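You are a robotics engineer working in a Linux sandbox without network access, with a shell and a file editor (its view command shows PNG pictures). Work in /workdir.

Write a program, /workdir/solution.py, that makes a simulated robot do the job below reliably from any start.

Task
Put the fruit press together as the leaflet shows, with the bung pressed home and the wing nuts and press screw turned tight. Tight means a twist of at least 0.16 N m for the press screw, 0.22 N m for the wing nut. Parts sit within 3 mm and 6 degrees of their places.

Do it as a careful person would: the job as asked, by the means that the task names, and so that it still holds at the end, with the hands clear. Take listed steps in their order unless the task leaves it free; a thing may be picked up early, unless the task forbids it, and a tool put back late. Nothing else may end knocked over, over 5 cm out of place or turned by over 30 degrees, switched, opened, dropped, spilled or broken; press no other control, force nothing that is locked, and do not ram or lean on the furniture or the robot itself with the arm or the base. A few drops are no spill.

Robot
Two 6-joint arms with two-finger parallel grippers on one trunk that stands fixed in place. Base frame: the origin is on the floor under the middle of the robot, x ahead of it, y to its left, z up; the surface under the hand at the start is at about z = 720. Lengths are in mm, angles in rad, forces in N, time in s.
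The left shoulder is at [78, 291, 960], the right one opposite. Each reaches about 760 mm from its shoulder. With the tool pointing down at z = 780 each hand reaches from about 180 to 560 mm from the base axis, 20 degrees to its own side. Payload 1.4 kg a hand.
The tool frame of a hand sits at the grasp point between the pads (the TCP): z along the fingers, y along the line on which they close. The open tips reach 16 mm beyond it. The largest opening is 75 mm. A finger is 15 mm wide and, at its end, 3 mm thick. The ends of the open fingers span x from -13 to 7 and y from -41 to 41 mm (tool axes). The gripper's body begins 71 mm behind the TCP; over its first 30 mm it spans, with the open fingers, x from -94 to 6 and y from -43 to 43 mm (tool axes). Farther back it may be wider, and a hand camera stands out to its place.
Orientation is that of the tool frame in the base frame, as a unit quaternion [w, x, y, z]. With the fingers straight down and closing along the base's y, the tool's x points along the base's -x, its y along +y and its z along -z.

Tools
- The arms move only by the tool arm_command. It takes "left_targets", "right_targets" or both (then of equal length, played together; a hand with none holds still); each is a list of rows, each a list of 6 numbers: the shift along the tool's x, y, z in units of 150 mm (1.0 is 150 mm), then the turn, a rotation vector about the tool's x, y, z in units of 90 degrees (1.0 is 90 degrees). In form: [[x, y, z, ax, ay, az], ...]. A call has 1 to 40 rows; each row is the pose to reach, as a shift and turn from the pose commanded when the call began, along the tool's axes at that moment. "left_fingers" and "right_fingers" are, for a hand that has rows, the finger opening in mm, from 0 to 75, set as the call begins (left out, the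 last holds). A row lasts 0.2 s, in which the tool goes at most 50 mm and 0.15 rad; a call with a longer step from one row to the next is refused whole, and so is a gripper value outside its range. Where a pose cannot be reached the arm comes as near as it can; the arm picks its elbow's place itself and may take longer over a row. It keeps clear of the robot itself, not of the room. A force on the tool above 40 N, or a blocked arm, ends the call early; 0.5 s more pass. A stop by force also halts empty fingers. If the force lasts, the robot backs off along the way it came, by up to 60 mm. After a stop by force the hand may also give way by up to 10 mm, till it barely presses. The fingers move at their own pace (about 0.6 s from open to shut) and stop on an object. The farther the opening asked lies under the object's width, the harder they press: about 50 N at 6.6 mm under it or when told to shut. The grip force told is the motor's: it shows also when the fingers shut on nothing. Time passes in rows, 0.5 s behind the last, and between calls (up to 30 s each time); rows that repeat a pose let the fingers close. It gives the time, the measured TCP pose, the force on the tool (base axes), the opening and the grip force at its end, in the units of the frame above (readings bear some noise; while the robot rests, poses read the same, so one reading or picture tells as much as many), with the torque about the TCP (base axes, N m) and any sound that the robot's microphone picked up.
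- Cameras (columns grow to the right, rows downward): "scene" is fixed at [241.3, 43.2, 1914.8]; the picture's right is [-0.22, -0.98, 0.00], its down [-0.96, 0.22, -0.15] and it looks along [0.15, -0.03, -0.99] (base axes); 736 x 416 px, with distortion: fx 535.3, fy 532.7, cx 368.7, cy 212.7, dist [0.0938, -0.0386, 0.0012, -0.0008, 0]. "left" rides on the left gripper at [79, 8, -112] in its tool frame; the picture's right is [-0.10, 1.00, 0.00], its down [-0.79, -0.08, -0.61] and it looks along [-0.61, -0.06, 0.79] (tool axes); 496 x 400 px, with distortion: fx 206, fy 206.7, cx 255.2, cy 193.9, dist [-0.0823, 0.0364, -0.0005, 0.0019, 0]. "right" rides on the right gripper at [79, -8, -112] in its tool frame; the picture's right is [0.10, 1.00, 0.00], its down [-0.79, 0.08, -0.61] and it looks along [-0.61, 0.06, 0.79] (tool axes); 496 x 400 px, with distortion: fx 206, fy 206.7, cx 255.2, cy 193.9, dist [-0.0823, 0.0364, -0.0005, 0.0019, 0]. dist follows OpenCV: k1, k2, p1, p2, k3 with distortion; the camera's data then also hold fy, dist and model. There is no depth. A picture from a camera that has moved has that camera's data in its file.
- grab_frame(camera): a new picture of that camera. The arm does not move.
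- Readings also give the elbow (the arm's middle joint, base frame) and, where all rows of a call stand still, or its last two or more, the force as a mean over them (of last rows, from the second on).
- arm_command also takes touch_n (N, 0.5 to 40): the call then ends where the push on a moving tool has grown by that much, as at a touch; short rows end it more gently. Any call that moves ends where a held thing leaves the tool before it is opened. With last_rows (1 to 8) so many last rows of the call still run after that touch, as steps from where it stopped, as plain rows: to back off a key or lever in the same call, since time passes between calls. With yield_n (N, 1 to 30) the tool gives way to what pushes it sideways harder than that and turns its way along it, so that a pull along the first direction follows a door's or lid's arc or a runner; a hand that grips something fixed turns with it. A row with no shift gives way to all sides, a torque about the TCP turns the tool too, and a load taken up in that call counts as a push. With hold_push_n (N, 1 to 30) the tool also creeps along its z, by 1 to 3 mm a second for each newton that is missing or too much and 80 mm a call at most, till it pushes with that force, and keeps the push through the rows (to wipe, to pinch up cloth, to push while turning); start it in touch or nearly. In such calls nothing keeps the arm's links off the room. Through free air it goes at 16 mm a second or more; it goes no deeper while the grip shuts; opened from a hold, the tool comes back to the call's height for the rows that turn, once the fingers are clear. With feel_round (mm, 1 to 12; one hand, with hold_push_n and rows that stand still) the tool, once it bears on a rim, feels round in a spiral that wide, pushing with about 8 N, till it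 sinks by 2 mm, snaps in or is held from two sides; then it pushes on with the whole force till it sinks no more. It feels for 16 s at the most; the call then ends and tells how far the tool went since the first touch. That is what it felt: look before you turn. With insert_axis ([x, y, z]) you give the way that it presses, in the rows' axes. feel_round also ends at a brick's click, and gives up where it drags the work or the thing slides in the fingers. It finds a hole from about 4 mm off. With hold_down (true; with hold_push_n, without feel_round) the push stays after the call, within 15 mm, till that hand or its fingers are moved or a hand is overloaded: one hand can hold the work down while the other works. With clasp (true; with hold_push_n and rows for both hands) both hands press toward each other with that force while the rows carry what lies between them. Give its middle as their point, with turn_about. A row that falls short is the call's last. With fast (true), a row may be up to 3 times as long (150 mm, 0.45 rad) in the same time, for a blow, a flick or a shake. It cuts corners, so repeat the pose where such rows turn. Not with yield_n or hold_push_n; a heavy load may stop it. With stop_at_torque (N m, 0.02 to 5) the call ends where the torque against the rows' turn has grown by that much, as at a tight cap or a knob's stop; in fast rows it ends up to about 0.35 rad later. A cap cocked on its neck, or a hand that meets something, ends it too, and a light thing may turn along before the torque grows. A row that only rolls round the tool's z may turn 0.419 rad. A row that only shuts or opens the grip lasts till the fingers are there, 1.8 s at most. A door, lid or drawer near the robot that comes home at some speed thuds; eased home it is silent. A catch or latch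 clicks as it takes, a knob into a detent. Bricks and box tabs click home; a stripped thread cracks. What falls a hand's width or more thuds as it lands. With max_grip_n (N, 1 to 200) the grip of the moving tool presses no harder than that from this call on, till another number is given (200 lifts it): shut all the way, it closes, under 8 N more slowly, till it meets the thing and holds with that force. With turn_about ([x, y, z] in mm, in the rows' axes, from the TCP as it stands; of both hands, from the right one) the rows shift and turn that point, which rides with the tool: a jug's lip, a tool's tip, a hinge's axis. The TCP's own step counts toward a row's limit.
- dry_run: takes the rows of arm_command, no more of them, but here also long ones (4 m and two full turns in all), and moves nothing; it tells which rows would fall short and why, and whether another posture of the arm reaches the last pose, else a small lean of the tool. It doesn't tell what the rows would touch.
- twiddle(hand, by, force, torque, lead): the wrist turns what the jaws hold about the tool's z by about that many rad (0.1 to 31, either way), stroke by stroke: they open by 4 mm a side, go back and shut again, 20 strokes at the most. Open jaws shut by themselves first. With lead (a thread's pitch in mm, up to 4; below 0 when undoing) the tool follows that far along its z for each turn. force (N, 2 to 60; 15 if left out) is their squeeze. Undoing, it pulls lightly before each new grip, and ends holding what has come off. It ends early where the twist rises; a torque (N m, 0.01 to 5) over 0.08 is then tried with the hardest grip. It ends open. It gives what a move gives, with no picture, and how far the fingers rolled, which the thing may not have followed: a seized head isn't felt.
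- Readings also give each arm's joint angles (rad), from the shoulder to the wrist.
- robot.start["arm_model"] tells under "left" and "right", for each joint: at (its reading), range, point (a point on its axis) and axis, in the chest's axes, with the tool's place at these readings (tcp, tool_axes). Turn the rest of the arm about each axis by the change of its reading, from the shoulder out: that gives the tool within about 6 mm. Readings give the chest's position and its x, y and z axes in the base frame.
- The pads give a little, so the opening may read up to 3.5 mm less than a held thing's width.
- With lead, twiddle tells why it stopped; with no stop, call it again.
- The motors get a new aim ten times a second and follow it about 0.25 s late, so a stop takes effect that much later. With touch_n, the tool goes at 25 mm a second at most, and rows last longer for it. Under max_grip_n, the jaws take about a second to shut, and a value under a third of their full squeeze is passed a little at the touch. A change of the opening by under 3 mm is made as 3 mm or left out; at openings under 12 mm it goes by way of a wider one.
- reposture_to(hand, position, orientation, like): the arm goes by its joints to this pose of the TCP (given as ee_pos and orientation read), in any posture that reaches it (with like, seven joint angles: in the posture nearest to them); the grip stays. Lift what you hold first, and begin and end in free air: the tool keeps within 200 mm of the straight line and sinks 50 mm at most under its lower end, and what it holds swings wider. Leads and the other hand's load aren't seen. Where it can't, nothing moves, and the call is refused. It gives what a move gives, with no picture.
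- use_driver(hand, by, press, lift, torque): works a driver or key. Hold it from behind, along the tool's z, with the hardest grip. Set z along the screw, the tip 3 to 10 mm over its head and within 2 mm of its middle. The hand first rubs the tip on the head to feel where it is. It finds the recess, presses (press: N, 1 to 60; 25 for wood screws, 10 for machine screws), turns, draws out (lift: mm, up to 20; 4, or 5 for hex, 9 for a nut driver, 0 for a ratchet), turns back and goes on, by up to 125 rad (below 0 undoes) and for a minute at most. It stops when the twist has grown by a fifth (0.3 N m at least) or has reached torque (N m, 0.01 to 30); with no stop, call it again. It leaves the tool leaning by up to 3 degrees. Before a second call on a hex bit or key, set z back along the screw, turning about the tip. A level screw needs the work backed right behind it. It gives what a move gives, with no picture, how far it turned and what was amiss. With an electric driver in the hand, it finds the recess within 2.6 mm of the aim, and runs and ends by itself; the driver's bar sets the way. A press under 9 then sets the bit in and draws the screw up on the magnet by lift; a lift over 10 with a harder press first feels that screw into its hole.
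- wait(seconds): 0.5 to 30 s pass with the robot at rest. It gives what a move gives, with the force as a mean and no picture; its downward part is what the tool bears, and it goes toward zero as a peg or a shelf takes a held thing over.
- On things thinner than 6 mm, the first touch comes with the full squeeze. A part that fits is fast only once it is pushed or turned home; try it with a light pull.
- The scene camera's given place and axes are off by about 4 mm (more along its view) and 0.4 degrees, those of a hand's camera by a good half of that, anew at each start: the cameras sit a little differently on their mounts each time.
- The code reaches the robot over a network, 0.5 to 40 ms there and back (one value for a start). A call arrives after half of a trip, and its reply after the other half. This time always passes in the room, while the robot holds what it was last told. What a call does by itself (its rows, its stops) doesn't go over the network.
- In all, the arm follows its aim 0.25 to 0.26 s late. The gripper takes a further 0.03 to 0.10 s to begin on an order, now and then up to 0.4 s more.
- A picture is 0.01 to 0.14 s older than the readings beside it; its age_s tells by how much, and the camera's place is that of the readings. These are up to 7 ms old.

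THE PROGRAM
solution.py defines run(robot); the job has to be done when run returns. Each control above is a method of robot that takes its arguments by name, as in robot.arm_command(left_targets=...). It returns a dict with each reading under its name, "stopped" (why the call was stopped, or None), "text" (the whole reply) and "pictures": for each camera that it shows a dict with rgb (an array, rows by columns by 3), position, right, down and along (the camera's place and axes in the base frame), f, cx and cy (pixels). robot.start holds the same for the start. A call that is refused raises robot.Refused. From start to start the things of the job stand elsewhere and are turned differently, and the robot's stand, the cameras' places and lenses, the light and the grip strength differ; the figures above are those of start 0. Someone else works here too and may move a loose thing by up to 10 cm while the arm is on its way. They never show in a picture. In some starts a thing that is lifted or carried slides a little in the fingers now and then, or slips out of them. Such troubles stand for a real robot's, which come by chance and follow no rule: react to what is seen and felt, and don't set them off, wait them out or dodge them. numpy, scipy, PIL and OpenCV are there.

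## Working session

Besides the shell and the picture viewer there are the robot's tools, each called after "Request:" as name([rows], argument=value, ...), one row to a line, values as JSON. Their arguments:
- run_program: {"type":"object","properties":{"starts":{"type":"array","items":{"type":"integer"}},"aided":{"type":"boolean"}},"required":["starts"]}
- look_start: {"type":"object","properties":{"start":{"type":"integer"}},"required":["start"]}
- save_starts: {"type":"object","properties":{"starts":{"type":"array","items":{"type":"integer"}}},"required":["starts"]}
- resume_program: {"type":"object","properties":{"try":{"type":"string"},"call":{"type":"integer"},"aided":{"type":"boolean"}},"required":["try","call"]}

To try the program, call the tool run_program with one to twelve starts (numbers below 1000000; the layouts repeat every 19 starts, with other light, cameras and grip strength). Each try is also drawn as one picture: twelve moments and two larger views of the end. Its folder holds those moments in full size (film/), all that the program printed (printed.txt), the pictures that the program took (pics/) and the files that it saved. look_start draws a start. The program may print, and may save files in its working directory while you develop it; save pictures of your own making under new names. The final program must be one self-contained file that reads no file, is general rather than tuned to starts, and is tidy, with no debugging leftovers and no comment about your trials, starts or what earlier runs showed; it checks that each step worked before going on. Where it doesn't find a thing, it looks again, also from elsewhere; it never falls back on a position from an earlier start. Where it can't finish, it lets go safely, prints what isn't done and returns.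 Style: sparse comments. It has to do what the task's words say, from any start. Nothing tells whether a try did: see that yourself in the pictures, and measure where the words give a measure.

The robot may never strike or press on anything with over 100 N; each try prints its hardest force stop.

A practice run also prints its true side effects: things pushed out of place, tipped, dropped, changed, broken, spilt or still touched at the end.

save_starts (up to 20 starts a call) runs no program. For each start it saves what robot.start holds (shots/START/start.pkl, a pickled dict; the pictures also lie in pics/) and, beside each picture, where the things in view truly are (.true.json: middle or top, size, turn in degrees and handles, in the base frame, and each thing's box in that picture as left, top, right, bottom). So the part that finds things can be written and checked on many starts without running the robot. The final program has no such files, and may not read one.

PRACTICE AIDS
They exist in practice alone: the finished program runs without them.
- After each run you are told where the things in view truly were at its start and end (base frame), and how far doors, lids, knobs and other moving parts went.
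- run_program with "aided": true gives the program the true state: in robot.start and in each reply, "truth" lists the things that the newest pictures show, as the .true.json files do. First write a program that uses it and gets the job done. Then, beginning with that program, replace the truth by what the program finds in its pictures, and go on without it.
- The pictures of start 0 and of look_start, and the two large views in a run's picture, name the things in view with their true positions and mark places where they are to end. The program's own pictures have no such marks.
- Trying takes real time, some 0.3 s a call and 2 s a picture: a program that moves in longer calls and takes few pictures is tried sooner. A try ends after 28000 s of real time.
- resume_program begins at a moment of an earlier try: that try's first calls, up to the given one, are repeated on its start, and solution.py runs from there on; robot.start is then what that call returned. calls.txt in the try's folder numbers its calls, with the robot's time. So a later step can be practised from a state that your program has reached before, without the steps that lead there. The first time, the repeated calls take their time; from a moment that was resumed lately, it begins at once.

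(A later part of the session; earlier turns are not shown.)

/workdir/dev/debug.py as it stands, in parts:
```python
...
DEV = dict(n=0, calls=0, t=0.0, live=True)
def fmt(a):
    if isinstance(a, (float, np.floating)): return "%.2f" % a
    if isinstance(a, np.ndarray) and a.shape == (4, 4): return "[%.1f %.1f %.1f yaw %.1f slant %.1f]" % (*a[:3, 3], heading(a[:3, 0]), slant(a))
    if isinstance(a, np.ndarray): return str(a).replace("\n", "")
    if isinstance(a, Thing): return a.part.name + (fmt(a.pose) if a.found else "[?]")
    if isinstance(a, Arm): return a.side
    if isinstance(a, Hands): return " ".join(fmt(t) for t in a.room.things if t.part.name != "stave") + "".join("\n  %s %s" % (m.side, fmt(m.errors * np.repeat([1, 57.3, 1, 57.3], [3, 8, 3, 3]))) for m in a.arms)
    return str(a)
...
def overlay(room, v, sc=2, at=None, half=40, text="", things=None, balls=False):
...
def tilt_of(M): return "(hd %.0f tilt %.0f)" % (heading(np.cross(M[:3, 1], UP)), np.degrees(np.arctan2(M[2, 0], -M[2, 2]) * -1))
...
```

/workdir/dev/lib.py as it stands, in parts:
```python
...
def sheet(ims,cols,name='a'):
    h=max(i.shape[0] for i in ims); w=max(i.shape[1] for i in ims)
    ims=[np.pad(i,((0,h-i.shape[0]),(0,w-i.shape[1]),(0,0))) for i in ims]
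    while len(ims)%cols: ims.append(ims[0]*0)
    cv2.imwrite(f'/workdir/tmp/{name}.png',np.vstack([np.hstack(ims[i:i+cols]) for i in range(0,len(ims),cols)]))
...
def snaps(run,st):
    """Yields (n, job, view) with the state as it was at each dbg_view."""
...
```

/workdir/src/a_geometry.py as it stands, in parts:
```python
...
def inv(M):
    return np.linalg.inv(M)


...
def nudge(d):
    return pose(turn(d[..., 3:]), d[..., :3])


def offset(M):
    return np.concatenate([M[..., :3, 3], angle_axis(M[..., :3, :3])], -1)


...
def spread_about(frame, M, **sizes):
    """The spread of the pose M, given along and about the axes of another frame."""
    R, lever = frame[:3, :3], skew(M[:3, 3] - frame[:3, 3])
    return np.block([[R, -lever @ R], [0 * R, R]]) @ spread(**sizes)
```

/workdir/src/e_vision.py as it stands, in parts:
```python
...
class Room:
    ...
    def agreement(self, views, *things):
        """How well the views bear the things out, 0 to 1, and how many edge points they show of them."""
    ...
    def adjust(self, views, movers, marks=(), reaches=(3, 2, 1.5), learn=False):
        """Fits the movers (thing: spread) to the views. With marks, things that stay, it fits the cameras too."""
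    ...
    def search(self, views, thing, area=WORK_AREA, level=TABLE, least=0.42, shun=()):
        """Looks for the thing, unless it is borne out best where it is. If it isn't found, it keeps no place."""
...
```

Request:
run_program(starts=[38,31,32,33,34,35])

```text
start 38: the program ran to its end; ended at 1847 s after 721 calls; force stops 0; side effects: none; picture: runs/058_start38/film.png
truly, at the start (base frame, mm): strainer disc middle [441.0, 482.0, 730.0], turned 161.0 degrees; basket cage middle [520.0, 337.0, 756.0], turned -175.0 degrees; stave middle [496.0, -82.0, 773.0], turned 0.0 degrees; stave middle [496.0, -124.0, 773.0], turned 0.0 degrees; stave middle [496.0, -166.0, 773.0], turned 0.0 degrees; stave middle [496.0, -208.0, 773.0], turned 0.0 degrees; stave middle [540.0, -82.0, 773.0], turned 0.0 degrees; stave middle [540.0, -124.0, 773.0], turned 0.0 degrees; stave middle [540.0, -166.0, 773.0], turned 0.0 degrees; stave middle [540.0, -208.0, 773.0], turned 0.0 degrees; stave middle [584.0, -82.0, 773.0], turned 0.0 degrees; stave middle [584.0, -124.0, 773.0], turned 0.0 degrees; stave middle [584.0, -166.0, 773.0], turned 0.0 degrees; stave middle [584.0, -208.0, 773.0], turned 0.0 degrees; press ram middle [365.0, 327.0, 764.0], turned 0.0 degrees; cross beam middle [363.0, 99.0, 733.0], turned -90.0 degrees
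truly, at the end (base frame, mm): strainer disc middle [494.0, 110.0, 756.0], turned 161.0 degrees; basket cage middle [501.0, 106.0, 791.0], turned 87.0 degrees; stave middle [496.0, -82.0, 773.0], turned 0.0 degrees; stave middle [496.0, -124.0, 773.0], turned 0.0 degrees; stave middle [496.0, -166.0, 773.0], turned 0.0 degrees; stave middle [496.0, -208.0, 773.0], turned 0.0 degrees; stave middle [540.0, -82.0, 773.0], turned 0.0 degrees; stave middle [540.0, -124.0, 773.0], turned 0.0 degrees; stave middle [540.0, -166.0, 773.0], turned 0.0 degrees; stave middle [540.0, -208.0, 773.0], turned 0.0 degrees; stave middle [584.0, -82.0, 773.0], turned 0.0 degrees; stave middle [584.0, -124.0, 773.0], turned 0.0 degrees; stave middle [584.0, -166.0, 773.0], turned 0.0 degrees; stave middle [584.0, -208.0, 773.0], turned 0.0 degrees; press ram middle [365.0, 327.0, 764.0], turned 0.0 degrees; cross beam middle [363.0, 99.0, 733.0], turned -90.0 degrees
Stopped, as the basket cage was not found. Not done: basket cage, staves, press ram, cross beam, wing nuts, press screw.

start 31: the program ran to its end; ended at 2220 s after 1355 calls; force stops 0; side effects: none; picture: runs/058_start31/film.png
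truly, at the start (base frame, mm): strainer disc middle [381.0, 402.0, 730.0], turned -38.0 degrees; basket cage middle [547.0, 222.0, 756.0], turned -113.0 degrees; stave middle [496.0, -182.0, 773.0], turned 0.0 degrees; stave middle [496.0, -224.0, 773.0], turned 0.0 degrees; stave middle [496.0, -266.0, 773.0], turned 0.0 degrees; stave middle [496.0, -308.0, 773.0], turned 0.0 degrees; stave middle [540.0, -182.0, 773.0], turned 0.0 degrees; stave middle [540.0, -224.0, 773.0], turned 0.0 degrees; stave middle [540.0, -266.0, 773.0], turned 0.0 degrees; stave middle [540.0, -308.0, 773.0], turned 0.0 degrees; stave middle [584.0, -182.0, 773.0], turned 0.0 degrees; stave middle [584.0, -224.0, 773.0], turned 0.0 degrees; stave middle [584.0, -266.0, 773.0], turned 0.0 degrees; stave middle [584.0, -308.0, 773.0], turned 0.0 degrees; press ram middle [371.0, 226.0, 764.0], turned 84.0 degrees; cross beam middle [388.0, 15.0, 733.0], turned -83.0 degrees
truly, at the end (base frame, mm): strainer disc middle [495.0, 11.0, 756.0], turned -38.0 degrees; basket cage middle [495.0, 10.0, 782.0], turned -90.0 degrees; stave middle [510.0, 64.0, 795.0], turned -105.0 degrees; stave middle [481.0, -44.0, 795.0], turned -105.0 degrees; stave middle [441.0, 24.0, 795.0], turned -15.0 degrees; stave middle [481.0, 64.0, 795.0], turned -75.0 degrees; stave middle [549.0, -5.0, 795.0], turned -15.0 degrees; stave middle [510.0, -45.0, 795.0], turned -75.0 degrees; stave middle [535.0, -30.0, 795.0], turned -45.0 degrees; stave middle [456.0, 50.0, 795.0], turned -45.0 degrees; stave middle [535.0, 49.0, 795.0], turned 45.0 degrees; stave middle [455.0, -30.0, 795.0], turned 45.0 degrees; stave middle [549.0, 24.0, 795.0], turned 15.0 degrees; stave middle [441.0, -5.0, 795.0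], turned 15.0 degrees; press ram middle [496.0, 10.0, 810.0], turned 81.0 degrees; cross beam middle [495.0, 11.0, 887.0], turned -90.0 degrees
The press is put together.

start 32: the program ran to its end; ended at 1936 s after 1137 calls; force stops 0; side effects: none; picture: runs/058_start32/film.png
truly, at the start (base frame, mm): strainer disc middle [314.0, 374.0, 730.0], turned 41.0 degrees; basket cage middle [517.0, 433.0, 756.0], turned 154.0 degrees; stave middle [496.0, -82.0, 773.0], turned 0.0 degrees; stave middle [496.0, -124.0, 773.0], turned 0.0 degrees; stave middle [496.0, -166.0, 773.0], turned 0.0 degrees; stave middle [496.0, -208.0, 773.0], turned 0.0 degrees; stave middle [540.0, -82.0, 773.0], turned 0.0 degrees; stave middle [540.0, -124.0, 773.0], turned 0.0 degrees; stave middle [540.0, -166.0, 773.0], turned 0.0 degrees; stave middle [540.0, -208.0, 773.0], turned 0.0 degrees; stave middle [584.0, -82.0, 773.0], turned 0.0 degrees; stave middle [584.0, -124.0, 773.0], turned 0.0 degrees; stave middle [584.0, -166.0, 773.0], turned 0.0 degrees; stave middle [584.0, -208.0, 773.0], turned 0.0 degrees; press ram middle [570.0, 225.0, 764.0], turned 26.0 degrees; cross beam middle [395.0, 77.0, 733.0], turned 94.0 degrees
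truly, at the end (base frame, mm): strainer disc middle [494.0, 110.0, 756.0], turned 40.0 degrees; basket cage middle [495.0, 110.0, 782.0], turned 90.0 degrees; stave middle [535.0, 150.0, 795.0], turned 45.0 degrees; stave middle [481.0, 56.0, 795.0], turned -105.0 degrees; stave middle [441.0, 124.0, 795.0], turned -15.0 degrees; stave middle [480.0, 164.0, 795.0], turned -75.0 degrees; stave middle [549.0, 125.0, 795.0], turned 15.0 degrees; stave middle [509.0, 164.0, 795.0], turned 75.0 degrees; stave middle [510.0, 56.0, 795.0], turned -75.0 degrees; stave middle [456.0, 70.0, 795.0], turned 45.0 degrees; stave middle [441.0, 95.0, 795.0], turned 15.0 degrees; stave middle [534.0, 70.0, 795.0], turned -45.0 degrees; stave middle [455.0, 149.0, 795.0], turned -43.0 degrees; press ram middle [496.0, 111.0, 810.0], turned 146.0 degrees; cross beam middle [495.0, 111.0, 887.0], turned 90.0 degrees; wing nut middle [495.0, 10.0, 900.0], turned -7.0 degrees
The press is put together.

start 33: the program ran to its end; ended at 2732 s after 1565 calls; force stops 0; side effects: none; picture: runs/058_start33/film.png
truly, at the start (base frame, mm): strainer disc middle [366.0, 333.0, 730.0], turned -3.0 degrees; basket cage middle [528.0, 259.0, 756.0], turned -114.0 degrees; stave middle [496.0, -182.0, 773.0], turned 0.0 degrees; stave middle [496.0, -224.0, 773.0], turned 0.0 degrees; stave middle [496.0, -266.0, 773.0], turned 0.0 degrees; stave middle [496.0, -308.0, 773.0], turned 0.0 degrees; stave middle [540.0, -182.0, 773.0], turned 0.0 degrees; stave middle [540.0, -224.0, 773.0], turned 0.0 degrees; stave middle [540.0, -266.0, 773.0], turned 0.0 degrees; stave middle [540.0, -308.0, 773.0], turned 0.0 degrees; stave middle [584.0, -182.0, 773.0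], turned 0.0 degrees; stave middle [584.0, -224.0, 773.0], turned 0.0 degrees; stave middle [584.0, -266.0, 773.0], turned 0.0 degrees; stave middle [584.0, -308.0, 773.0], turned 0.0 degrees; press ram middle [334.0, 142.0, 764.0], turned -78.0 degrees; cross beam middle [375.0, -59.0, 733.0], turned -78.0 degrees
truly, at the end (base frame, mm): strainer disc middle [494.0, 11.0, 756.0], turned 0.0 degrees; basket cage middle [495.0, 10.0, 782.0], turned -90.0 degrees; stave middle [509.0, 64.0, 795.0], turned -105.0 degrees; stave middle [480.0, -44.0, 795.0], turned -105.0 degrees; stave middle [455.0, 50.0, 795.0], turned -46.0 degrees; stave middle [534.0, -30.0, 795.0], turned -45.0 degrees; stave middle [549.0, -4.0, 795.0], turned -15.0 degrees; stave middle [441.0, 25.0, 795.0], turned -15.0 degrees; stave middle [480.0, 64.0, 795.0], turned -76.0 degrees; stave middle [509.0, -45.0, 795.0], turned -75.0 degrees; stave middle [535.0, 49.0, 795.0], turned 45.0 degrees; stave middle [455.0, -29.0, 795.0], turned 45.0 degrees; stave middle [549.0, 24.0, 795.0], turned 15.0 degrees; stave middle [441.0, -4.0, 795.0], turned 15.0 degrees; press ram middle [492.0, 11.0, 810.0], turned -77.0 degrees; cross beam middle [494.0, 11.0, 887.0], turned -90.0 degrees
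The press is put together.

start 34: the program ran to its end; ended at 1979 s after 1186 calls; force stops 1, the hardest at 40 N; side effects: none; picture: runs/058_start34/film.png
truly, at the start (base frame, mm): strainer disc middle [362.0, 477.0, 730.0], turned -93.0 degrees; basket cage middle [527.0, 370.0, 756.0], turned -107.0 degrees; stave middle [496.0, -82.0, 773.0], turned 0.0 degrees; stave middle [496.0, -124.0, 773.0], turned 0.0 degrees; stave middle [496.0, -166.0, 773.0], turned 0.0 degrees; stave middle [496.0, -208.0, 773.0], turned 0.0 degrees; stave middle [540.0, -82.0, 773.0], turned 0.0 degrees; stave middle [540.0, -124.0, 773.0], turned 0.0 degrees; stave middle [540.0, -166.0, 773.0], turned 0.0 degrees; stave middle [540.0, -208.0, 773.0], turned 0.0 degrees; stave middle [584.0, -82.0, 773.0], turned 0.0 degrees; stave middle [584.0, -124.0, 773.0], turned 0.0 degrees; stave middle [584.0, -166.0, 773.0], turned 0.0 degrees; stave middle [584.0, -208.0, 773.0], turned 0.0 degrees; press ram middle [339.0, 316.0, 764.0], turned -107.0 degrees; cross beam middle [349.0, 46.0, 733.0], turned -83.0 degrees
truly, at the end (base frame, mm): basket cage middle [495.0, 110.0, 782.0], turned -90.0 degrees; stave middle [535.0, 150.0, 795.0], turned 45.0 degrees; stave middle [480.0, 56.0, 795.0], turned -105.0 degrees; stave middle [549.0, 95.0, 795.0], turned -15.0 degrees; stave middle [441.0, 124.0, 795.0], turned -15.0 degrees; stave middle [549.0, 125.0, 795.0], turned 15.0 degrees; stave middle [510.0, 164.0, 795.0], turned 75.0 degrees; stave middle [481.0, 164.0, 795.0], turned -75.0 degrees; stave middle [510.0, 56.0, 795.0], turned -74.0 degrees; stave middle [455.0, 70.0, 795.0], turned 45.0 degrees; stave middle [441.0,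 95.0, 795.0], turned 15.0 degrees; stave middle [534.0, 70.0, 795.0], turned -44.0 degrees; stave middle [456.0, 150.0, 795.0], turned -46.0 degrees; press ram middle [495.0, 110.0, 810.0], turned -106.0 degrees; cross beam middle [495.0, 109.0, 887.0], turned -90.0 degrees; wing nut middle [495.0, 10.0, 900.0], turned 159.0 degrees
The press is put together.

start 35: the program ran to its end; ended at 2124 s after 1283 calls; force stops 0; side effects: none; picture: runs/058_start35/film.png
truly, at the start (base frame, mm): strainer disc middle [304.0, 403.0, 730.0], turned 155.0 degrees; basket cage middle [501.0, 292.0, 756.0], turned -28.0 degrees; stave middle [496.0, -182.0, 773.0], turned 0.0 degrees; stave middle [496.0, -224.0, 773.0], turned 0.0 degrees; stave middle [496.0, -266.0, 773.0], turned 0.0 degrees; stave middle [496.0, -308.0, 773.0], turned 0.0 degrees; stave middle [540.0, -182.0, 773.0], turned 0.0 degrees; stave middle [540.0, -224.0, 773.0], turned 0.0 degrees; stave middle [540.0, -266.0, 773.0], turned 0.0 degrees; stave middle [540.0, -308.0, 773.0], turned 0.0 degrees; stave middle [584.0, -182.0, 773.0], turned 0.0 degrees; stave middle [584.0, -224.0, 773.0], turned 0.0 degrees; stave middle [584.0, -266.0, 773.0], turned 0.0 degrees; stave middle [584.0, -308.0, 773.0], turned 0.0 degrees; press ram middle [315.0, 173.0, 764.0], turned 160.0 degrees; cross beam middle [318.0, -34.0, 733.0], turned 78.0 degrees
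truly, at the end (base frame, mm): strainer disc middle [494.0, 10.0, 756.0], turned 148.0 degrees; basket cage middle [495.0, 10.0, 782.0], turned -90.0 degrees; stave middle [509.0, 64.0, 795.0], turned -105.0 degrees; stave middle [481.0, -44.0, 795.0], turned -105.0 degrees; stave middle [441.0, 24.0, 795.0], turned -15.0 degrees; stave middle [480.0, 64.0, 795.0], turned -75.0 degrees; stave middle [549.0, -5.0, 795.0], turned -15.0 degrees; stave middle [509.0, -44.0, 795.0], turned -75.0 degrees; stave middle [535.0, -30.0, 795.0], turned -44.0 degrees; stave middle [455.0, 49.0, 795.0], turned -45.0 degrees; stave middle [535.0, 50.0, 795.0], turned 46.0 degrees; stave middle [455.0, -30.0, 795.0], turned 45.0 degrees; stave middle [549.0, 24.0, 795.0], turned 15.0 degrees; stave middle [441.0, -5.0, 795.0], turned 15.0 degrees; press ram middle [494.0, 9.0, 810.0], turned 161.0 degrees; cross beam middle [494.0, 10.0, 887.0], turned 90.0 degrees
The press is put together.
```

```bash
cd /workdir; for s in 31 32 33 34 35; do echo "== $s"; grep 'FAILED\|STOPPED\|MAKE\|RAKE\|ram at\|CRASH' runs/058_start$s/log.txt | cut -c1-170 | head -30; done
```

```text
== 31
585/124 945   ram at [-0.62  1.9  -0.02] 0.79 60 cage [ 0.24 -0.07  0.02] left (hd -40 tilt 24)
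606/127 971   ram at [ 0.93  0.85 -0.01] 0.71 63 cage [ 0.45 -0.18  0.03] left (hd -40 tilt 25)
657/138 1080 FAILED the wing nut lies otherwise 
670/140 1098 FAILED the wing nut was missed 
673/141 1104 FAILED the wing nut is not where it was 
680/145 1114 FAILED the wing nut is not where it was 
685/148 1120 FAILED the wing nut lies otherwise 
689/150 1127 FAILED the wing nut lies otherwise 
692/151 1134 FAILED the wing nut lies otherwise 
694/152 1139 FAILED the wing nut lies otherwise 
707/154 1161 FAILED the wing nut was missed 
712/156 1169 FAILED the wing nut lies otherwise 
717/158 1178 FAILED the wing nut lies otherwise 
720/159 1185 FAILED the wing nut is not where it was 
726/163 1193 FAILED the wing nut lies otherwise 
== 32
521/109 895   ram at [ 0.18  0.5  -0.03] 0.66 63 cage [ 0.2  -0.22 -0.01] left (hd 40 tilt 24)
545/114 951 FAILED the wing nut is not where it was 
== 33
101/20 205 FAILED the bung doesn't snap home 
106/22 219 FAILED the bung is not where it was 
196/38 399 FAILED the bung doesn't go in 
248/45 509 FAILED the bung doesn't go in 
293/50 594 FAILED the bung is not seated 
303/52 616 STOPPED stopped in row 4 (left hand): the held thing left the tool; the commanded pose is now the measured one []
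307/52 620 FAILED the arm was stopped 
351/71 725 FAILED the bung was not found 
360/77 746 FAILED the bung is not where it was 
409/98 888 FAILED the bung lies otherwise 
931/206 1722   ram at [-0.9  -0.45  0.01] 0.48 57 cage [ 0.04 -0.   -0.01] left (hd -41 tilt 34)
== 34
562/113 938   ram at [-1.53  2.01 -0.03] 0.74 61 cage [ 0.03 -0.23  0.02] left (hd -140 tilt -5)
582/116 967   ram at [ 0.18  1.5  -0.08] 0.84 60 cage [ 0.06 -0.26  0.02] left (hd -140 tilt -5)
601/119 996   ram at [ 0.71  0.14 -0.04] 0.85 62 cage [ 0.07 -0.25  0.01] left (hd -140 tilt -4)
639/129 1068 STOPPED stopped in row 3 (right hand): the force on the tool passed its limit at 40 N (the readings are from after the stop); the commanded pose is now the m
643/129 1072 FAILED the arm was stopped 
== 35
98/23 205 FAILED the bung doesn't go in 
133/28 276 FAILED the strainer disc is not where it was 
594/128 1003   ram at [-1.48  2.24 -0.01] 0.80 60 cage [-0.01 -0.24  0.02] left (hd -40 tilt 24)
619/131 1034   ram at [-1.3  -0.34 -0.  ] 0.81 60 cage [ 0.06 -0.14  0.02] left (hd -40 tilt 25)
659/141 1114 STOPPED stopped in row 20 (left hand): the held thing left the tool; the commanded pose is now the measured one []
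663/141 1118 FAILED the arm was stopped 
```

```bash
cd /workdir; n=$(grep -n 'SAVE 1 ' runs/058_start38/log.txt | cut -d: -f1); tail -n +$n runs/058_start38/log.txt | grep -v 'weigh\|alike' | cut -c1-200 | head -64
```

```text
103/23 197 SAVE 1 strainer disc
103/23 197 plan basket cage 2.00 carries 1 left tilts (hd 20 tilt 20) (hd -75 tilt 20) width 18.10 to [495.7 110.6 746.5 yaw 90.0 slant 0.0]
105/24 201   camera [-0.4  -0.56 -1.12] [-0.07  0.17  0.08] 240.70 246.22 basket cage[520.4 338.0 720.2 yaw -175.2 slant 0.0]
105/24 201   spot basket cage[520.4 338.0 720.2 yaw -175.2 slant 0.0] 0.72 259 0.77
107/25 203   camera [-0.77 -1.21 -0.67] [-0.12  0.25  0.16] 237.24 244.57 basket cage[519.8 338.3 720.2 yaw -175.1 slant 0.0]
107/25 203   spot basket cage[519.6 338.3 720.2 yaw -175.1 slant 0.0] 0.64 283 0.65
114/25 212   at grasp [0.12 0.37 0.48]
115/25 214   gap 17.50 18.10 [0.24 0.56 0.15]
118/26 222   camera [-0.41  0.06 -0.27] [0.03 0.07 0.03] 78.90 78.35 {}
118/26 222   in hand [-0.32  0.05  0.17 -0.34 -0.12 -0.13] 0.30 0.30 274
120/27 224   camera [ 0.01 -0.09 -1.37] [0.05 0.15 0.12] 80.40 80.40 {}
120/27 224   in hand [-0.45  0.26  0.1  -0.17 -0.21 -0.19] 0.34 0.34 276
120/27 224   off [-1.48  1.96  1.03]
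122/27 227   settled [-0.51 -0.28  0.53]
129/27 235   past bung [ -0.55  -0.21 -18.48]
130/27 237   lower 0.48 [ -4.41   2.27 -11.8 ] [-1.2 -0.4  1.7]
131/27 241   wiggle [ -4.36   3.17 -11.04] [ 1.7 -1.5 -1.5]
132/27 246   wiggle [ -4.36   3.16 -10.17] [ 2.4 -3.1 -2. ]
133/27 250   wiggle [-5.04  3.49 -9.97] [ 2.6 -2.8 -1.4]
134/27 254   wiggle [-5.61  4.14 -9.74] [ 2.  -2.6 -1.1]
135/27 258   wiggle [-5.68  4.74 -9.31] [ 2.4 -3.3 -1.4]
136/27 262   wiggle [-5.4   4.96 -8.86] [ 3.1 -4.  -0.7]
137/27 266   wiggle [-5.37  4.97 -8.49] [ 2.2 -2.8 -1.7]
138/27 270   wiggle [-5.03  4.8  -7.56] [ 2.5 -3.3 -0.6]
139/27 272   lower -2 [-5.99  5.15 -6.41] [-1.6 -1.9  2.8]
143/28 275   camera [ 0.31 -0.19 -1.23] [0.05 0.14 0.13] 136.18 132.59 {}
143/28 275 PLACED basket cage[495.5 110.8 746.3 yaw 89.9 slant 0.2] [ 0.2   0.23 -0.21  0.06 -0.24 -0.03] 0.19 271
143/28 275 PLACED basket cage[495.8 110.5 754.4 yaw 90.0 slant 0.2] [-0.08 -0.16  7.81 -0.17 -0.04  0.  ] 0.23 281
143/28 275   hits 130.51 146.95
143/28 275 FAILED the basket cage is not seated 
144/28 277 plan basket cage 2.00 carries 1 left tilts (hd 45 tilt 35) (hd 45 tilt 35) width 18.10 to [495.7 110.6 746.5 yaw 90.0 slant 0.0]
146/29 282   camera [-0.24 -1.49 -1.29] [ 0.03  0.03 -0.09] 114.39 134.98 {}
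146/29 282   spot basket cage[496.0 110.7 754.5 yaw 90.2 slant 0.3] 0.22 252 0.60
146/29 282 FAILED the basket cage is not where it was 
147/30 282   try basket cage[648.7 40.1 720.1 yaw -104.2 slant 0.0] 0.18
147/30 282   try basket cage[561.8 249.9 720.1 yaw 150.9 slant 0.0] 0.15
147/30 282   try basket cage[583.2 145.6 719.8 yaw 165.4 slant 0.0] 0.19
147/30 282   try basket cage[548.7 118.9 720.0 yaw 87.1 slant 0.0] 0.25
147/30 282   try basket cage[582.4 120.8 719.9 yaw 123.4 slant 0.0] 0.17
147/30 282   try basket cage[550.0 117.1 719.9 yaw -178.7 slant 0.0] 0.26
147/30 282   try basket cage[660.2 75.0 720.0 yaw 77.8 slant 0.0] 0.20
147/30 282   try basket cage[534.2 244.9 720.1 yaw -136.9 slant 0.0] 0.13
147/30 282   try basket cage[658.1 103.8 719.9 yaw 75.1 slant 0.0] 0.17
147/30 282   try basket cage[637.6 188.2 719.8 yaw 134.5 slant 0.0] 0.15
147/30 282 FIND basket cage[?]
148/31 282 FIND basket cage[?]
149/32 282   try basket cage[553.5 238.1 720.0 yaw -104.5 slant 0.0] 0.15
149/32 282   try basket cage[510.1 137.4 720.0 yaw 87.3 slant 0.0] 0.35
149/32 282   try basket cage[627.0 183.1 720.0 yaw 139.6 slant 0.0] 0.12
149/32 282   try basket cage[612.3 220.1 720.0 yaw 154.2 slant 0.0] 0.11
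149/32 282   try basket cage[511.3 135.7 720.0 yaw 113.3 slant 0.0] 0.38
149/32 282   try basket cage[552.4 230.7 720.0 yaw -102.5 slant 0.0] 0.17
149/32 282   try basket cage[510.2 253.7 720.0 yaw -76.1 slant 0.0] 0.14
149/32 282   try basket cage[463.7 246.7 720.0 yaw 170.5 slant 0.0] 0.15
149/32 282 FIND basket cage[?]
151/33 293 FIND basket cage[?]
153/34 295 FIND basket cage[?]
155/35 299   try basket cage[408.8 -21.5 720.0 yaw 92.1 slant 0.0] 0.15
155/35 299   try basket cage[621.7 90.8 720.1 yaw -46.6 slant 0.0] 0.11
155/35 299   try basket cage[512.4 -44.7 720.0 yaw -145.8 slant 0.0] 0.20
155/35 299   try basket cage[529.5 46.6 720.0 yaw 163.7 slant 0.0] 0.22
155/35 299   try basket cage[540.2 24.3 719.9 yaw 47.1 slant 0.0] 0.27
155/35 299   try basket cage[416.4 -23.1 720.0 yaw 98.5 slant 0.0] 0.15
155/35 299   try basket cage[479.7 51.2 719.9 yaw -129.5 slant 0.0] 0.23
```

```bash
cd /workdir/dev; cat ov.py; python3 ov.py 58 38 3 0.36 24 25 26 27 28 29
```

```text
import sys,cv2,glob,numpy as np
# ov.py RUN START cols scale n1 n2 ...  (optional crop via env C=x0,y0,x1,y1 in picture px)
import os
d=glob.glob('/workdir/runs/%03d_start%s'%(int(sys.argv[1]),sys.argv[2]))[0]; cols=int(sys.argv[3]); sc=float(sys.argv[4]); ims=[]
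for n in sys.argv[5:]:
    a=cv2.imread(d+'/o%03d.jpg'%int(n))
    if os.environ.get('C'): x0,y0,x1,y1=[3*int(v) for v in os.environ['C'].split(',')]; a=a[y0:y1,x0:x1].copy(); cv2.putText(a,n,(3,30),0,1,(0,255,255),2)
    ims.append(cv2.resize(a,None,fx=sc/3,fy=sc/3,interpolation=cv2.INTER_AREA))
h=max(i.shape[0] for i in ims); w=max(i.shape[1] for i in ims); ims=[np.pad(i,((0,h-i.shape[0]),(0,w-i.shape[1]),(0,0))) for i in ims]
while len(ims)%cols: ims.append(ims[0]*0)
cv2.imwrite('/workdir/tmp/a.png',np.vstack([np.hstack(ims[i:i+cols]) for i in range(0,len(ims),cols)]))
```

View /workdir/tmp/a.png

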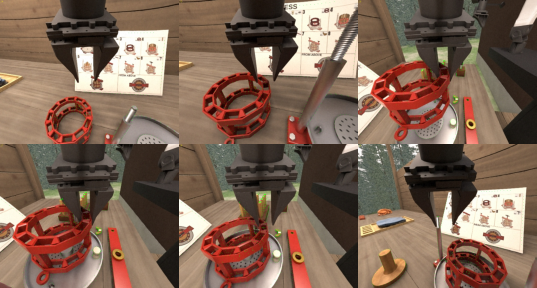

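```bash
cd /workdir/dev; C=0,130,400,400 python3 ov.py 58 38 2 1.7 25 26 27 29
```

```text
(no output)
```

View /workdir/tmp/a.png

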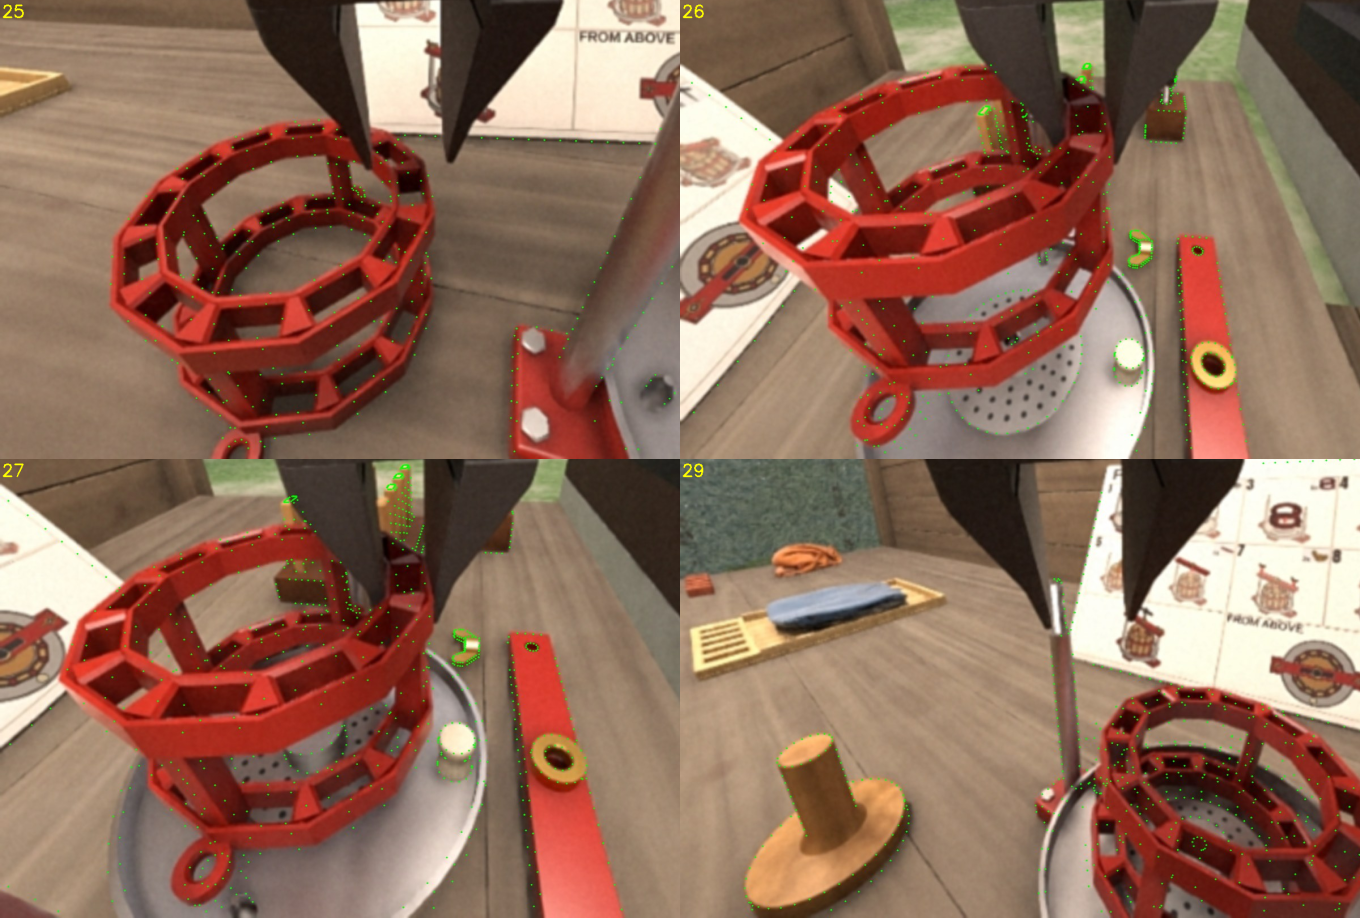

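```bash
cd /workdir/dev; sed -n '/^def frames/,$p' lib.py; cat t72.py; cat snaps.py
```

```text
def frames(h,run,st,wanted):
    """Yields (n, view) from a tape, with the arms as they were read."""
    f=open(folder(run,st)+'/tape.pkl','rb'); pickle.load(f); n=0
    while n<max(wanted):
        name,k,r=pickle.load(f)
        if name=='grab_frame':
            n+=1
            if n in wanted:
                side=k['camera']; arm=None if side=='scene' else getattr(h,side)
                if arm: arm.correction=np.eye(4)
                v=h.view(r['pictures'][side],arm); v.n=n; yield n,v
        else:
            for a in h.arms:
                if a.side+'_joint angles' in r: a.note(r)
from lib import *
DEV['quiet']=True
dbg_view=lambda *a:None
def stave_with(n):
    stave = Part("stave", "wood", 180, 50)
    stave.slab(10, 20, 2, 96, [0, 2], 8)
    for z0, z1, k in ((96, 98, 2), (2, 0, n)):
        stave.solid(rect(10, 20), z0, z1, rect(7, 17))
        stave.loop(at_height(rect(7, 17), z1), [k, 5 if k==2 else k+2])
    stave.box(7, 17, 0, 98)
    return stave.finish()
def inspect(h,arm,view,ay0=4,ay1=4,gain=1.15,mode=0):
    room, thing = h.room, arm.cargo
    before, results = thing.local, []
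    drop, swing = grid(np.arange(-3, 14, 1.0), span(30, 1.5) if ay1>3 else [0]).T
    down = unit(-arm.pose[2, :3] * [1, 0, 1])
    for slides,ay in ((None,ay0), (pose(ry(swing), np.outer(drop, down)),ay1)):
        thing.local = before if not mode or slides is None else results[0][2]
        if slides is not None:
            room.choose([view], thing, arm.pose @ slides @ thing.local, 1.0)
        room.adjust([view], {thing: spread_about(arm.pose, thing.pose, x=1.2, y=1, z=1.2, ax=1, ay=ay, az=1)})
        results.append((*room.agreement([view], thing), thing.local))
    fit, count, thing.local = results[int(results[1][0] > gain * results[0][0] + 3 / (results[0][1] + 1))]
VAR=eval(sys.argv[1]); parts={n:stave_with(n) for n in {v[0] for v in VAR}}
PERT=[(0,0),(2.5,0),(5,0),(8,0),(5,2),(5,-2)]
E={}
for st in (20,21,22,24,25,27):
    ref={}
    for n,h,v in snaps(55,st):
        arm=v.mount; t=arm.cargo; key=arm.held_at.tobytes(); ref.setdefault(key,t.local); R=ref[key]; old=t.part
        down = unit(-arm.pose[2, :3] * [1, 0, 1]); ahead=np.cross([0,1,0],down)
        for var in VAR:
            row=[]
            for d,s in PERT:
                t.local=inv(pose(ry(s),d*down))@R; h.inspect(arm,v,var[1]); row.append(max((t.local-R)[:3,3]@ahead,(t.local-R)[:3,3]@down,key=abs))
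            E.setdefault((var,arm.held_gap<15),[]).append(row+[st,n])
        t.part=old
for k,e in sorted(E.items(),key=lambda a:a[0][1]):
    e=np.array(e); print(k,len(e),'>2.5mm:',(np.abs(e[:,:-2])>2.5).sum(0),'med',np.median(np.abs(e[:,:-2]),0), [(int(r[-2]),int(r[-1]),round(r[0],1)) for r in e if abs(r[0])>2.5][:4])
# snaps.py RUN START : pickles (view, state) for every dbg_view of a run -> tmp/vRUN_START.pkl
from lib import *
run,st=sys.argv[1:3]; until=int(sys.argv[3]) if len(sys.argv)>3 else 1e9
out=[]
def hook(G,room,v):
    th=room.things; ref=lambda x: None if x is None else x.side if isinstance(x,G['Arm']) else th.index(x)
    out.append(dict(n=DEV['n'],side=v.mount.side,view={k:a for k,a in vars(v).items() if k not in('mount','maps','root','rgb')},rgb=v.rgb.astype(np.float16),
        things=[(t.local,ref(t.holder)) for t in th],arms=[{k:(ref(a_) if k=='cargo' else a_) for k,a_ in vars(a).items() if k not in('robot','chain','other')} for a in room.arms]))
    out[-1]=pickle.loads(pickle.dumps(out[-1]))
replay(run,st,until,hook); pickle.dump(out,open(f'/workdir/tmp/v{run}_{st}.pkl','wb'))
```

```bash
cd /workdir/dev; time python3 snaps.py 58 38 150 | tail -2; cat > t79.py <<'EOF'
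from lib import *
DEV['quiet']=True
ims=[]
for n,h,v in snaps(58,38):
    arm=v.mount
    if n not in (26,27) or not getattr(arm,'cargo',None): continue
    t=arm.cargo; room=h.room; before=t.local; res=[]; rng=np.random.default_rng(0)
    for k in range(60):
        t.local=nudge(rng.normal(0,1,6)*np.r_[3,1,3,np.radians([4,5,5])])@before
        room.adjust([v],{t:spread_about(arm.pose,t.pose,x=4,y=2,z=4,ax=5,ay=5,az=5)},reaches=(10,7,5,3,2,1.5))
        res.append((room.agreement([v],t)[0],t.local))
    res.sort(key=lambda r:-r[0])
    for f,l in res[:3]: print(n,round(f,2),offset(l@inv(before))*np.repeat([1,57.3],3))
    t.local=res[0][1]; print(fmt(t.pose), tilt_of(arm.pose), fmt(inv(before)))
    ims.append(overlay(room,v,2,None,0,n,[t]))
sheet(ims,2)
EOF
python3 t79.py; awk -F/ '$1>=103 && $1<=118' ../runs/058_start38/log.txt | cut -c1-220
```

```text
replay end: until
26 0.63 [ 2.12  1.69 -1.24  1.47 -0.04  2.91]
26 0.49 [ 0.06  0.52  1.35  0.45 -0.71  1.44]
26 0.37 [-3.95  1.    0.84  1.6   0.72  0.67]
[497.1 107.6 854.3 yaw 86.5 slant 0.2] (hd -75 tilt 20) [-11.1 55.0 67.7 yaw 14.9 slant 160.2]
27 0.6 [ 1.91  1.77 -1.26  1.38  0.12  2.84]
27 0.45 [ 0.63  0.62  1.69  0.43 -1.45  1.62]
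27 0.38 [-3.44  0.74  0.41  1.15  1.09  0.85]
[498.4 108.2 778.7 yaw 86.7 slant 0.2] (hd -76 tilt 20) [-10.7 55.4 67.7 yaw 14.7 slant 160.4]
103/23 197 SAVE 1 strainer disc
103/23 197 plan basket cage 2.00 carries 1 left tilts (hd 20 tilt 20) (hd -75 tilt 20) width 18.10 to [495.7 110.6 746.5 yaw 90.0 slant 0.0]
105/24 201   camera [-0.4  -0.56 -1.12] [-0.07  0.17  0.08] 240.70 246.22 basket cage[520.4 338.0 720.2 yaw -175.2 slant 0.0]
105/24 201   alike [158.32 106.26  95.79 109.82 100.33 113.21]
105/24 201   spot basket cage[520.4 338.0 720.2 yaw -175.2 slant 0.0] 0.72 259 0.77
107/25 203   camera [-0.77 -1.21 -0.67] [-0.12  0.25  0.16] 237.24 244.57 basket cage[519.8 338.3 720.2 yaw -175.1 slant 0.0]
107/25 203   alike [146.06  86.18  60.49  79.8   70.22  63.71]
107/25 203   spot basket cage[519.6 338.3 720.2 yaw -175.1 slant 0.0] 0.64 283 0.65
114/25 212   at grasp [0.12 0.37 0.48]
115/25 214   gap 17.50 18.10 [0.24 0.56 0.15]
117/25 222   weigh basket cage 2.58 short [-0.38 -0.22  0.11  0.26  0.05 -0.09] sag [ 0.01 -0.03  0.01 -0.08  0.03 -0.04]
118/26 222   camera [-0.41  0.06 -0.27] [0.03 0.07 0.03] 78.90 78.35 {}
118/26 222   in hand [-0.32  0.05  0.17 -0.34 -0.12 -0.13] 0.30 0.30 274
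real	0m37.187s
user	0m33.943s
sys	0m1.504s
```

```bash
cd /workdir/dev; cat > t80.py <<'EOF'
import glob,re,numpy as np,collections
F=collections.defaultdict(list); P=collections.defaultdict(list)
for f in sorted(glob.glob('../runs/05[5-9]*/log.txt')+glob.glob('../runs/06*/log.txt')):
    name=None
    for l in open(f):
        m=re.search(r' plan ([a-z ]+) \d',l)
        if m: name=m[1]
        if 'SLOT' in l: name='stave'
        m=re.search(r'in hand \[(.*)\] ([\d.]+) ([\d.]+) (\d+)',l)
        if m: F[name].append((max(float(m[2]),float(m[3])),f[8:20]+':'+l.split()[0]))
        m=re.search(r'PLACED ([a-z ]+)\[.*\] ([\d.]+) (\d+)',l)
        if m: P[m[1]].append((float(m[2]),int(m[3]),f[8:20]+':'+l.split()[0]))
for k,v in F.items():
    v.sort(); print(k,len(v),np.percentile([a for a,_ in v],[5,10,25,50,90]).round(2),v[:4])
print()
for k,v in P.items():
    v=sorted(v[::2]); print(k,len(v),np.percentile([a[0] for a in v],[5,10,25,50,90]).round(2),v[:4])
EOF
python3 t80.py; cd ..; awk -F/ '$1>=30 && $1<=312' runs/058_start33/log.txt | grep -v 'weigh\|alike\| try \|camera' | cut -c1-150 | awk '!/press [0-9]/ || NR%3==0' | head -120
```

```text
bung 91 [0.36 0.43 0.5  0.56 0.68] [(0.23, '056_start30/:40/14'), (0.25, '058_start33/:424/101'), (0.25, '058_start38/:39/14'), (0.35, '055_start21/:60/17')]
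strainer disc 45 [0.63 0.65 0.68 0.72 0.8 ] [(0.57, '056_start30/:95/22'), (0.61, '058_start33/:482/110'), (0.63, '058_start33/:477/109'), (0.65, '055_start21/:127/32')]
basket cage 39 [0.33 0.34 0.38 0.45 0.54] [(0.3, '058_start38/:118/26'), (0.31, '058_start33/:499/114'), (0.33, '058_start32/:134/30'), (0.33, '058_start33/:501/115')]
stave 521 [0.62 0.65 0.69 0.75 0.85] [(0.45, '055_start20/:284/61'), (0.45, '058_start32/:267/55'), (0.53, '055_start20/:443/93'), (0.53, '056_start28/:243/53')]
press ram 34 [0.58 0.61 0.63 0.68 0.75] [(0.41, '058_start32/:503/106'), (0.57, '058_start31/:567/121'), (0.58, '056_start28/:540/114'), (0.6, '055_start21/:503/108')]
wing nut 96 [0.48 0.53 0.57 0.62 0.71] [(0.33, '058_start33/:946/209'), (0.37, '055_start27/:634/131'), (0.41, '056_start30/:595/120'), (0.42, '058_start32/:844/159')]
cross beam 28 [0.49 0.52 0.58 0.68 0.83] [(0.41, '056_start29/:590/128'), (0.48, '058_start32/:623/133'), (0.51, '055_start27/:685/143'), (0.53, '056_start26/:596/126')]
press screw 31 [0.45 0.46 0.5  0.52 0.61] [(0.43, '056_start30/:1116/196'), (0.45, '055_start22/:1044/181'), (0.45, '055_start27/:1138/202'), (0.46, '055_start22/:1046/182')]

strainer disc 18 [0.65 0.67 0.69 0.73 0.8 ] [(0.61, 93, '055_start21/:136/33'), (0.66, 90, '058_start34/:101/23'), (0.67, 91, '056_start30/:105/23'), (0.67, 93, '056_start23/:135/33')]
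basket cage 18 [0.48 0.56 0.58 0.62 0.66] [(0.19, 271, '058_start38/:143/28'), (0.53, 237, '055_start24/:135/30'), (0.58, 174, '056_start23/:167/38'), (0.58, 220, '058_start33/:517/116')]
stave 238 [0.43 0.48 0.56 0.62 0.71] [(0.32, 21, '055_start27/:354/74'), (0.32, 32, '055_start22/:399/78'), (0.34, 24, '055_start24/:487/105'), (0.36, 8, '055_start21/:292/64')]
press ram 15 [0.38 0.46 0.56 0.75 0.84] [(0.3, 57, '056_start23/:576/125'), (0.41, 56, '058_start33/:928/205'), (0.54, 56, '055_start27/:556/116'), (0.55, 56, '056_start26/:516/108')]
cross beam 14 [0.73 0.74 0.79 0.81 0.86] [(0.73, 91, '055_start21/:589/126'), (0.73, 91, '058_start33/:1002/221'), (0.75, 89, '056_start26/:606/127'), (0.79, 89, '058_start32/:636/135')]
wing nut 28 [0.5  0.54 0.59 0.64 0.71] [(0.47, 72, '055_start24/:936/178'), (0.49, 86, '058_start32/:666/140'), (0.53, 85, '058_start34/:900/164'), (0.54, 86, '058_start31/:845/189')]
press screw 14 [0.37 0.41 0.49 0.52 0.6 ] [(0.36, 72, '055_start27/:1150/204'), (0.38, 69, '058_start32/:1092/190'), (0.49, 69, '055_start22/:1058/183'), (0.49, 73, '055_start21/:988/180')]
bung 2 [0.21 0.22 0.23 0.26 0.29] [(0.21, 34, '058_start33/:293/50'), (0.3, 34, '058_start33/:100/20')]
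31/13 67   at grasp [-0.44  0.14  0.52]
32/13 68   on table [-1.47 -0.53  1.5 ] 2.14
34/13 70   gap 16.10 18 [ 0.69 -1.37  1.39]
37/14 78   in hand [  5.32   0.05   2.55  -0.06 -29.28   0.07] 0.38 0.54 44
39/15 81   in hand [-0.68 -0.07 -0.74 -0.08  0.9   0.07] 0.50 0.54 36
39/15 81   off [1.82 1.47 0.64]
41/15 84   settled [-0.18 -0.2  -0.21]
42/15 86   down [-3.63 -0.03  0.42]
43/15 94   felt [-4.27  0.7   1.78]
44/15 98   pushed [-3.1  -1.01  3.22]
46/15 100   play [-0.28  8.13  0.48]
48/16 101   in hand [ 0.36  0.21  0.   -0.1   0.01  0.05] 0.54 0.52 36
50/16 104   down [-3.   -1.59  0.61]
51/16 112   felt [-4.14  0.45  2.73]
52/16 116   pushed [-3.12 -1.53  3.22]
54/16 119   play [-0.8   7.74  0.83]
56/17 120   in hand [-0.1  -0.1  -0.27  0.   -0.03  0.01] 0.51 0.53 35
60/17 125   down [-3.14 -1.86 -0.16]
61/17 133   felt [-4.85  1.69  2.4 ]
62/17 137   pushed [-3.27 -1.    2.64]
64/17 140   play [-1.22  7.13  0.9 ]
66/18 141   in hand [ 0.17 -0.02 -0.14 -0.08 -0.16  0.06] 0.54 0.55 35
68/18 144   down [-3.13 -2.01 -0.64]
69/18 152   felt [-3.93  0.77  2.12]
70/18 156   pushed [-2.66 -1.21  3.12]
72/18 158   play [-0.41 10.54  1.06]
74/19 160   in hand [ 0.22  0.02 -0.27 -0.14  0.7   0.11] 0.56 0.57 36
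79/19 166   down [-2.17 -0.83  1.17]
80/19 174   felt [-1.92 -1.14  2.14]
81/19 178   pushed [-0.73 -2.87  3.04]
83/19 181   play [-0.07  4.22 -0.55]
85/19 186   home [-2.55 -0.52  3.19]
86/19 187   press 5.00 [-1.86 -0.23 -3.14] [-0.03 -2.3   5.45]
89/19 190   press 14.00 [-1.1   0.57 -1.52] [ 0.95 -1.74 15.31]
92/19 194   press 23.00 [0.59 2.38 0.73] [ 0.25 -3.2  22.85]
95/19 197   press 32.00 [2.84 4.51 7.07] [ 3.18 -1.08 24.97]
100/20 203 PLACED bung[419.5 10.5 738.5 yaw 0.1 slant 0.4] [ 0.01 -0.03 -0.18 -0.38  0.23 -0.  ] 0.30 34
100/20 203 PLACED bung[419.5 10.5 745.1 yaw 0.1 slant 0.1] [-0.02 -0.02  6.36 -0.09  0.04 -0.  ] 0.18 41
100/20 203   hits 161.13 157.74
101/20 205 FAILED the bung doesn't snap home 
101/20 205 plan bung 3.05 carries 1 left tilts (hd 0 tilt 35) (hd 0 tilt 35) width 18 to [419.5 10.6 738.7 yaw 0.1 slant 0.0]
104/21 217   spot bung[419.5 10.2 738.7 yaw 0.1 slant 0.3] 0.30 35 0.59
106/22 219   spot bung[419.6 10.2 738.9 yaw 0.1 slant 0.6] 0.24 34 0.13
106/22 219 FAILED the bung is not where it was 
108/23 221 FIND bung[?]
109/24 221 FIND bung[?]
110/25 221 FIND? bung[410.5 11.2 754.9 yaw -94.6 slant 90.0]
112/26 230 FIND bung[413.8 9.5 754.9 yaw -89.4 slant 90.0]
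112/26 230 plan bung 7.57 carries 2 right tilts (hd 1 tilt 15) (hd 120 tilt 15) width 18 to [327.9 -172.9 729.0 yaw 120.0 slant 90.0]
115/27 242   spot bung[410.8 11.6 754.9 yaw -91.3 slant 90.0] 0.48 58 0.42
117/28 244   spot bung[407.4 11.4 754.9 yaw -90.0 slant 90.0] 0.43 51 0.50
119/28 247   at grasp [-0.5  0.8  0.3]
120/28 249   on table [0.43 1.13 3.93] 3.35
122/28 250   gap 16.90 18 [-0.95  0.35  2.95]
125/29 257   in hand [-0.93  0.51 -0.95 -0.11 -2.41 -0.2 ] 0.51 0.47 45
126/29 261   settled [ 0.86  1.01 -0.68]
132/29 269 plan bung 4.20 carries 1 right tilts (hd 120 tilt -25) (hd 0 tilt 65) width 18 to [419.5 10.6 738.7 yaw 0.1 slant 0.0]
134/30 273   spot bung[322.9 -171.1 729.0 yaw -149.2 slant 90.0] 0.61 60 0.41
136/31 275   spot bung[322.9 -170.7 728.9 yaw 31.1 slant 90.0] 0.65 57 0.53
140/31 280   at grasp [ 0.32 -0.18  0.65]
141/31 282   on table [-0.14 -0.76  1.19] 1.52
143/31 283   gap 16.10 18 [ 1.13 -0.35  0.87]
146/32 291   in hand [  5.26   0.33   2.74  -0.04 -28.88   0.01] 0.25 0.43 46
148/33 295   in hand [-0.43 -0.36 -0.59  0.02  2.06  0.04] 0.45 0.59 38
148/33 295   off [ 3.47  0.31 -0.06]
152/33 300   settled [-0.16  0.37 -0.23]
153/33 302   down [-3.11 -2.06 -0.29]
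154/33 310   felt [-3.33 -0.37  2.27]
155/33 314   pushed [-2.42 -1.43  3.78]
157/33 316   play [ 0.12 10.03  0.64]
159/34 318   in hand [-0.66  0.09 -0.6  -0.15  1.19  0.11] 0.54 0.63 39
160/34 319   down [-2.25 -0.12  1.46]
161/34 327   felt [-3.87  0.95  2.29]
162/34 332   pushed [-2.13 -1.82  2.91]
164/34 334   play [0.18 5.53 0.05]
166/35 335   in hand [-0.04  0.17 -0.16 -0.11  1.06  0.07] 0.56 0.56 38
170/35 340   down [-1.78 -0.1   2.03]
171/35 348   felt [-3.32  0.44  2.79]
172/35 353   pushed [-2.29 -0.93  2.65]
174/35 355   play [-0.68  6.85  0.07]
176/36 356   in hand [-0.09 -0.15 -0.24 -0.06  0.99  0.08] 0.54 0.54 40
181/36 363   down [-1.31  0.61  1.55]
182/36 371   felt [-3.33  0.77  1.75]
183/36 375   pushed [-2.01 -0.5   2.22]
185/36 377   play [-0.7   9.53  0.41]
187/37 379   in hand [-0.36  0.1  -0.48 -0.03 -0.79  0.01] 0.60 0.56 40
190/37 383   down [-1.14 -0.74  2.18]
191/37 391   felt [-0.98 -1.82  1.72]
192/37 395   pushed [-0.33 -2.96  2.07]
194/37 397   play [-0.17  6.06  1.07]
196/38 399   in hand [ 0.41 -0.03  0.25 -0.12  0.5   0.11] 0.50 0.48 36
196/38 399 FAILED the bung doesn't go in 
197/38 402 plan bung 2.23 carries 1 right tilts (hd 0 tilt 40) (hd 0 tilt 41) width 18.70 to [419.5 10.6 738.7 yaw 0.1 slant 0.0]
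199/39 403   in hand [-0.13 -0.35 -0.27  0.01  0.22  0.03] 0.50 0.44 40
201/40 406   in hand [ 0.03  0.26 -0.35 -0.07 -1.2   0.04] 0.55 0.58 39
201/40 406   off [0.82 3.02 0.11]
204/40 410   settled [ 0.43 -0.18  0.44]
205/40 412   down [-1.38 -0.54  2.14]
206/40 419   felt [-1.85  0.24  2.68]
207/40 424   pushed [-1.2  -0.54  3.05]
209/40 426   play [-0.26  6.74  0.65]
211/41 427   in hand [ 0.44 -0.13  0.29 -0.01  0.86  0.02] 0.50 0.49 38
214/41 432   down [-0.86 -0.51  1.63]
215/41 439   felt [-3.14 -0.21  2.6 ]
216/41 444   pushed [-2.2  -2.19  1.98]
218/41 446   play [ 0.61 10.48  0.5 ]
220/42 447   in hand [ 0.23  0.07 -0.13 -0.02 -1.7   0.02] 0.56 0.44 38
223/42 451   down [-1.37 -0.22  2.05]
224/42 459   felt [-2.86  0.14  2.65]
225/42 463   pushed [-2.41 -1.08  2.14]
227/42 466   play [-0.23 10.03  0.71]
229/43 467   in hand [-0.16 -0.17  0.03 -0.09  0.66  0.09] 0.55 0.47 38
231/43 470   down [-1.24  0.1   1.53]
232/43 478   felt [-2.92 -0.58  1.74]
233/43 482   pushed [-2.14 -2.14  1.96]
235/43 484   play [-0.51  9.98  0.83]
237/44 486   in hand [-0.3   0.16  0.08 -0.04  1.38  0.01] 0.47 0.47 40
240/44 490   down [-1.13 -0.1   2.06]
241/44 498   felt [-0.24 -1.65  1.81]
242/44 502   pushed [ 0.43 -3.1   1.84]
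```

```bash
cd /workdir/dev; C=160,130,330,280 python3 ov.py 58 33 4 2.1 13 14 15 16 31 32 33 38
```

```text
(no output)
```

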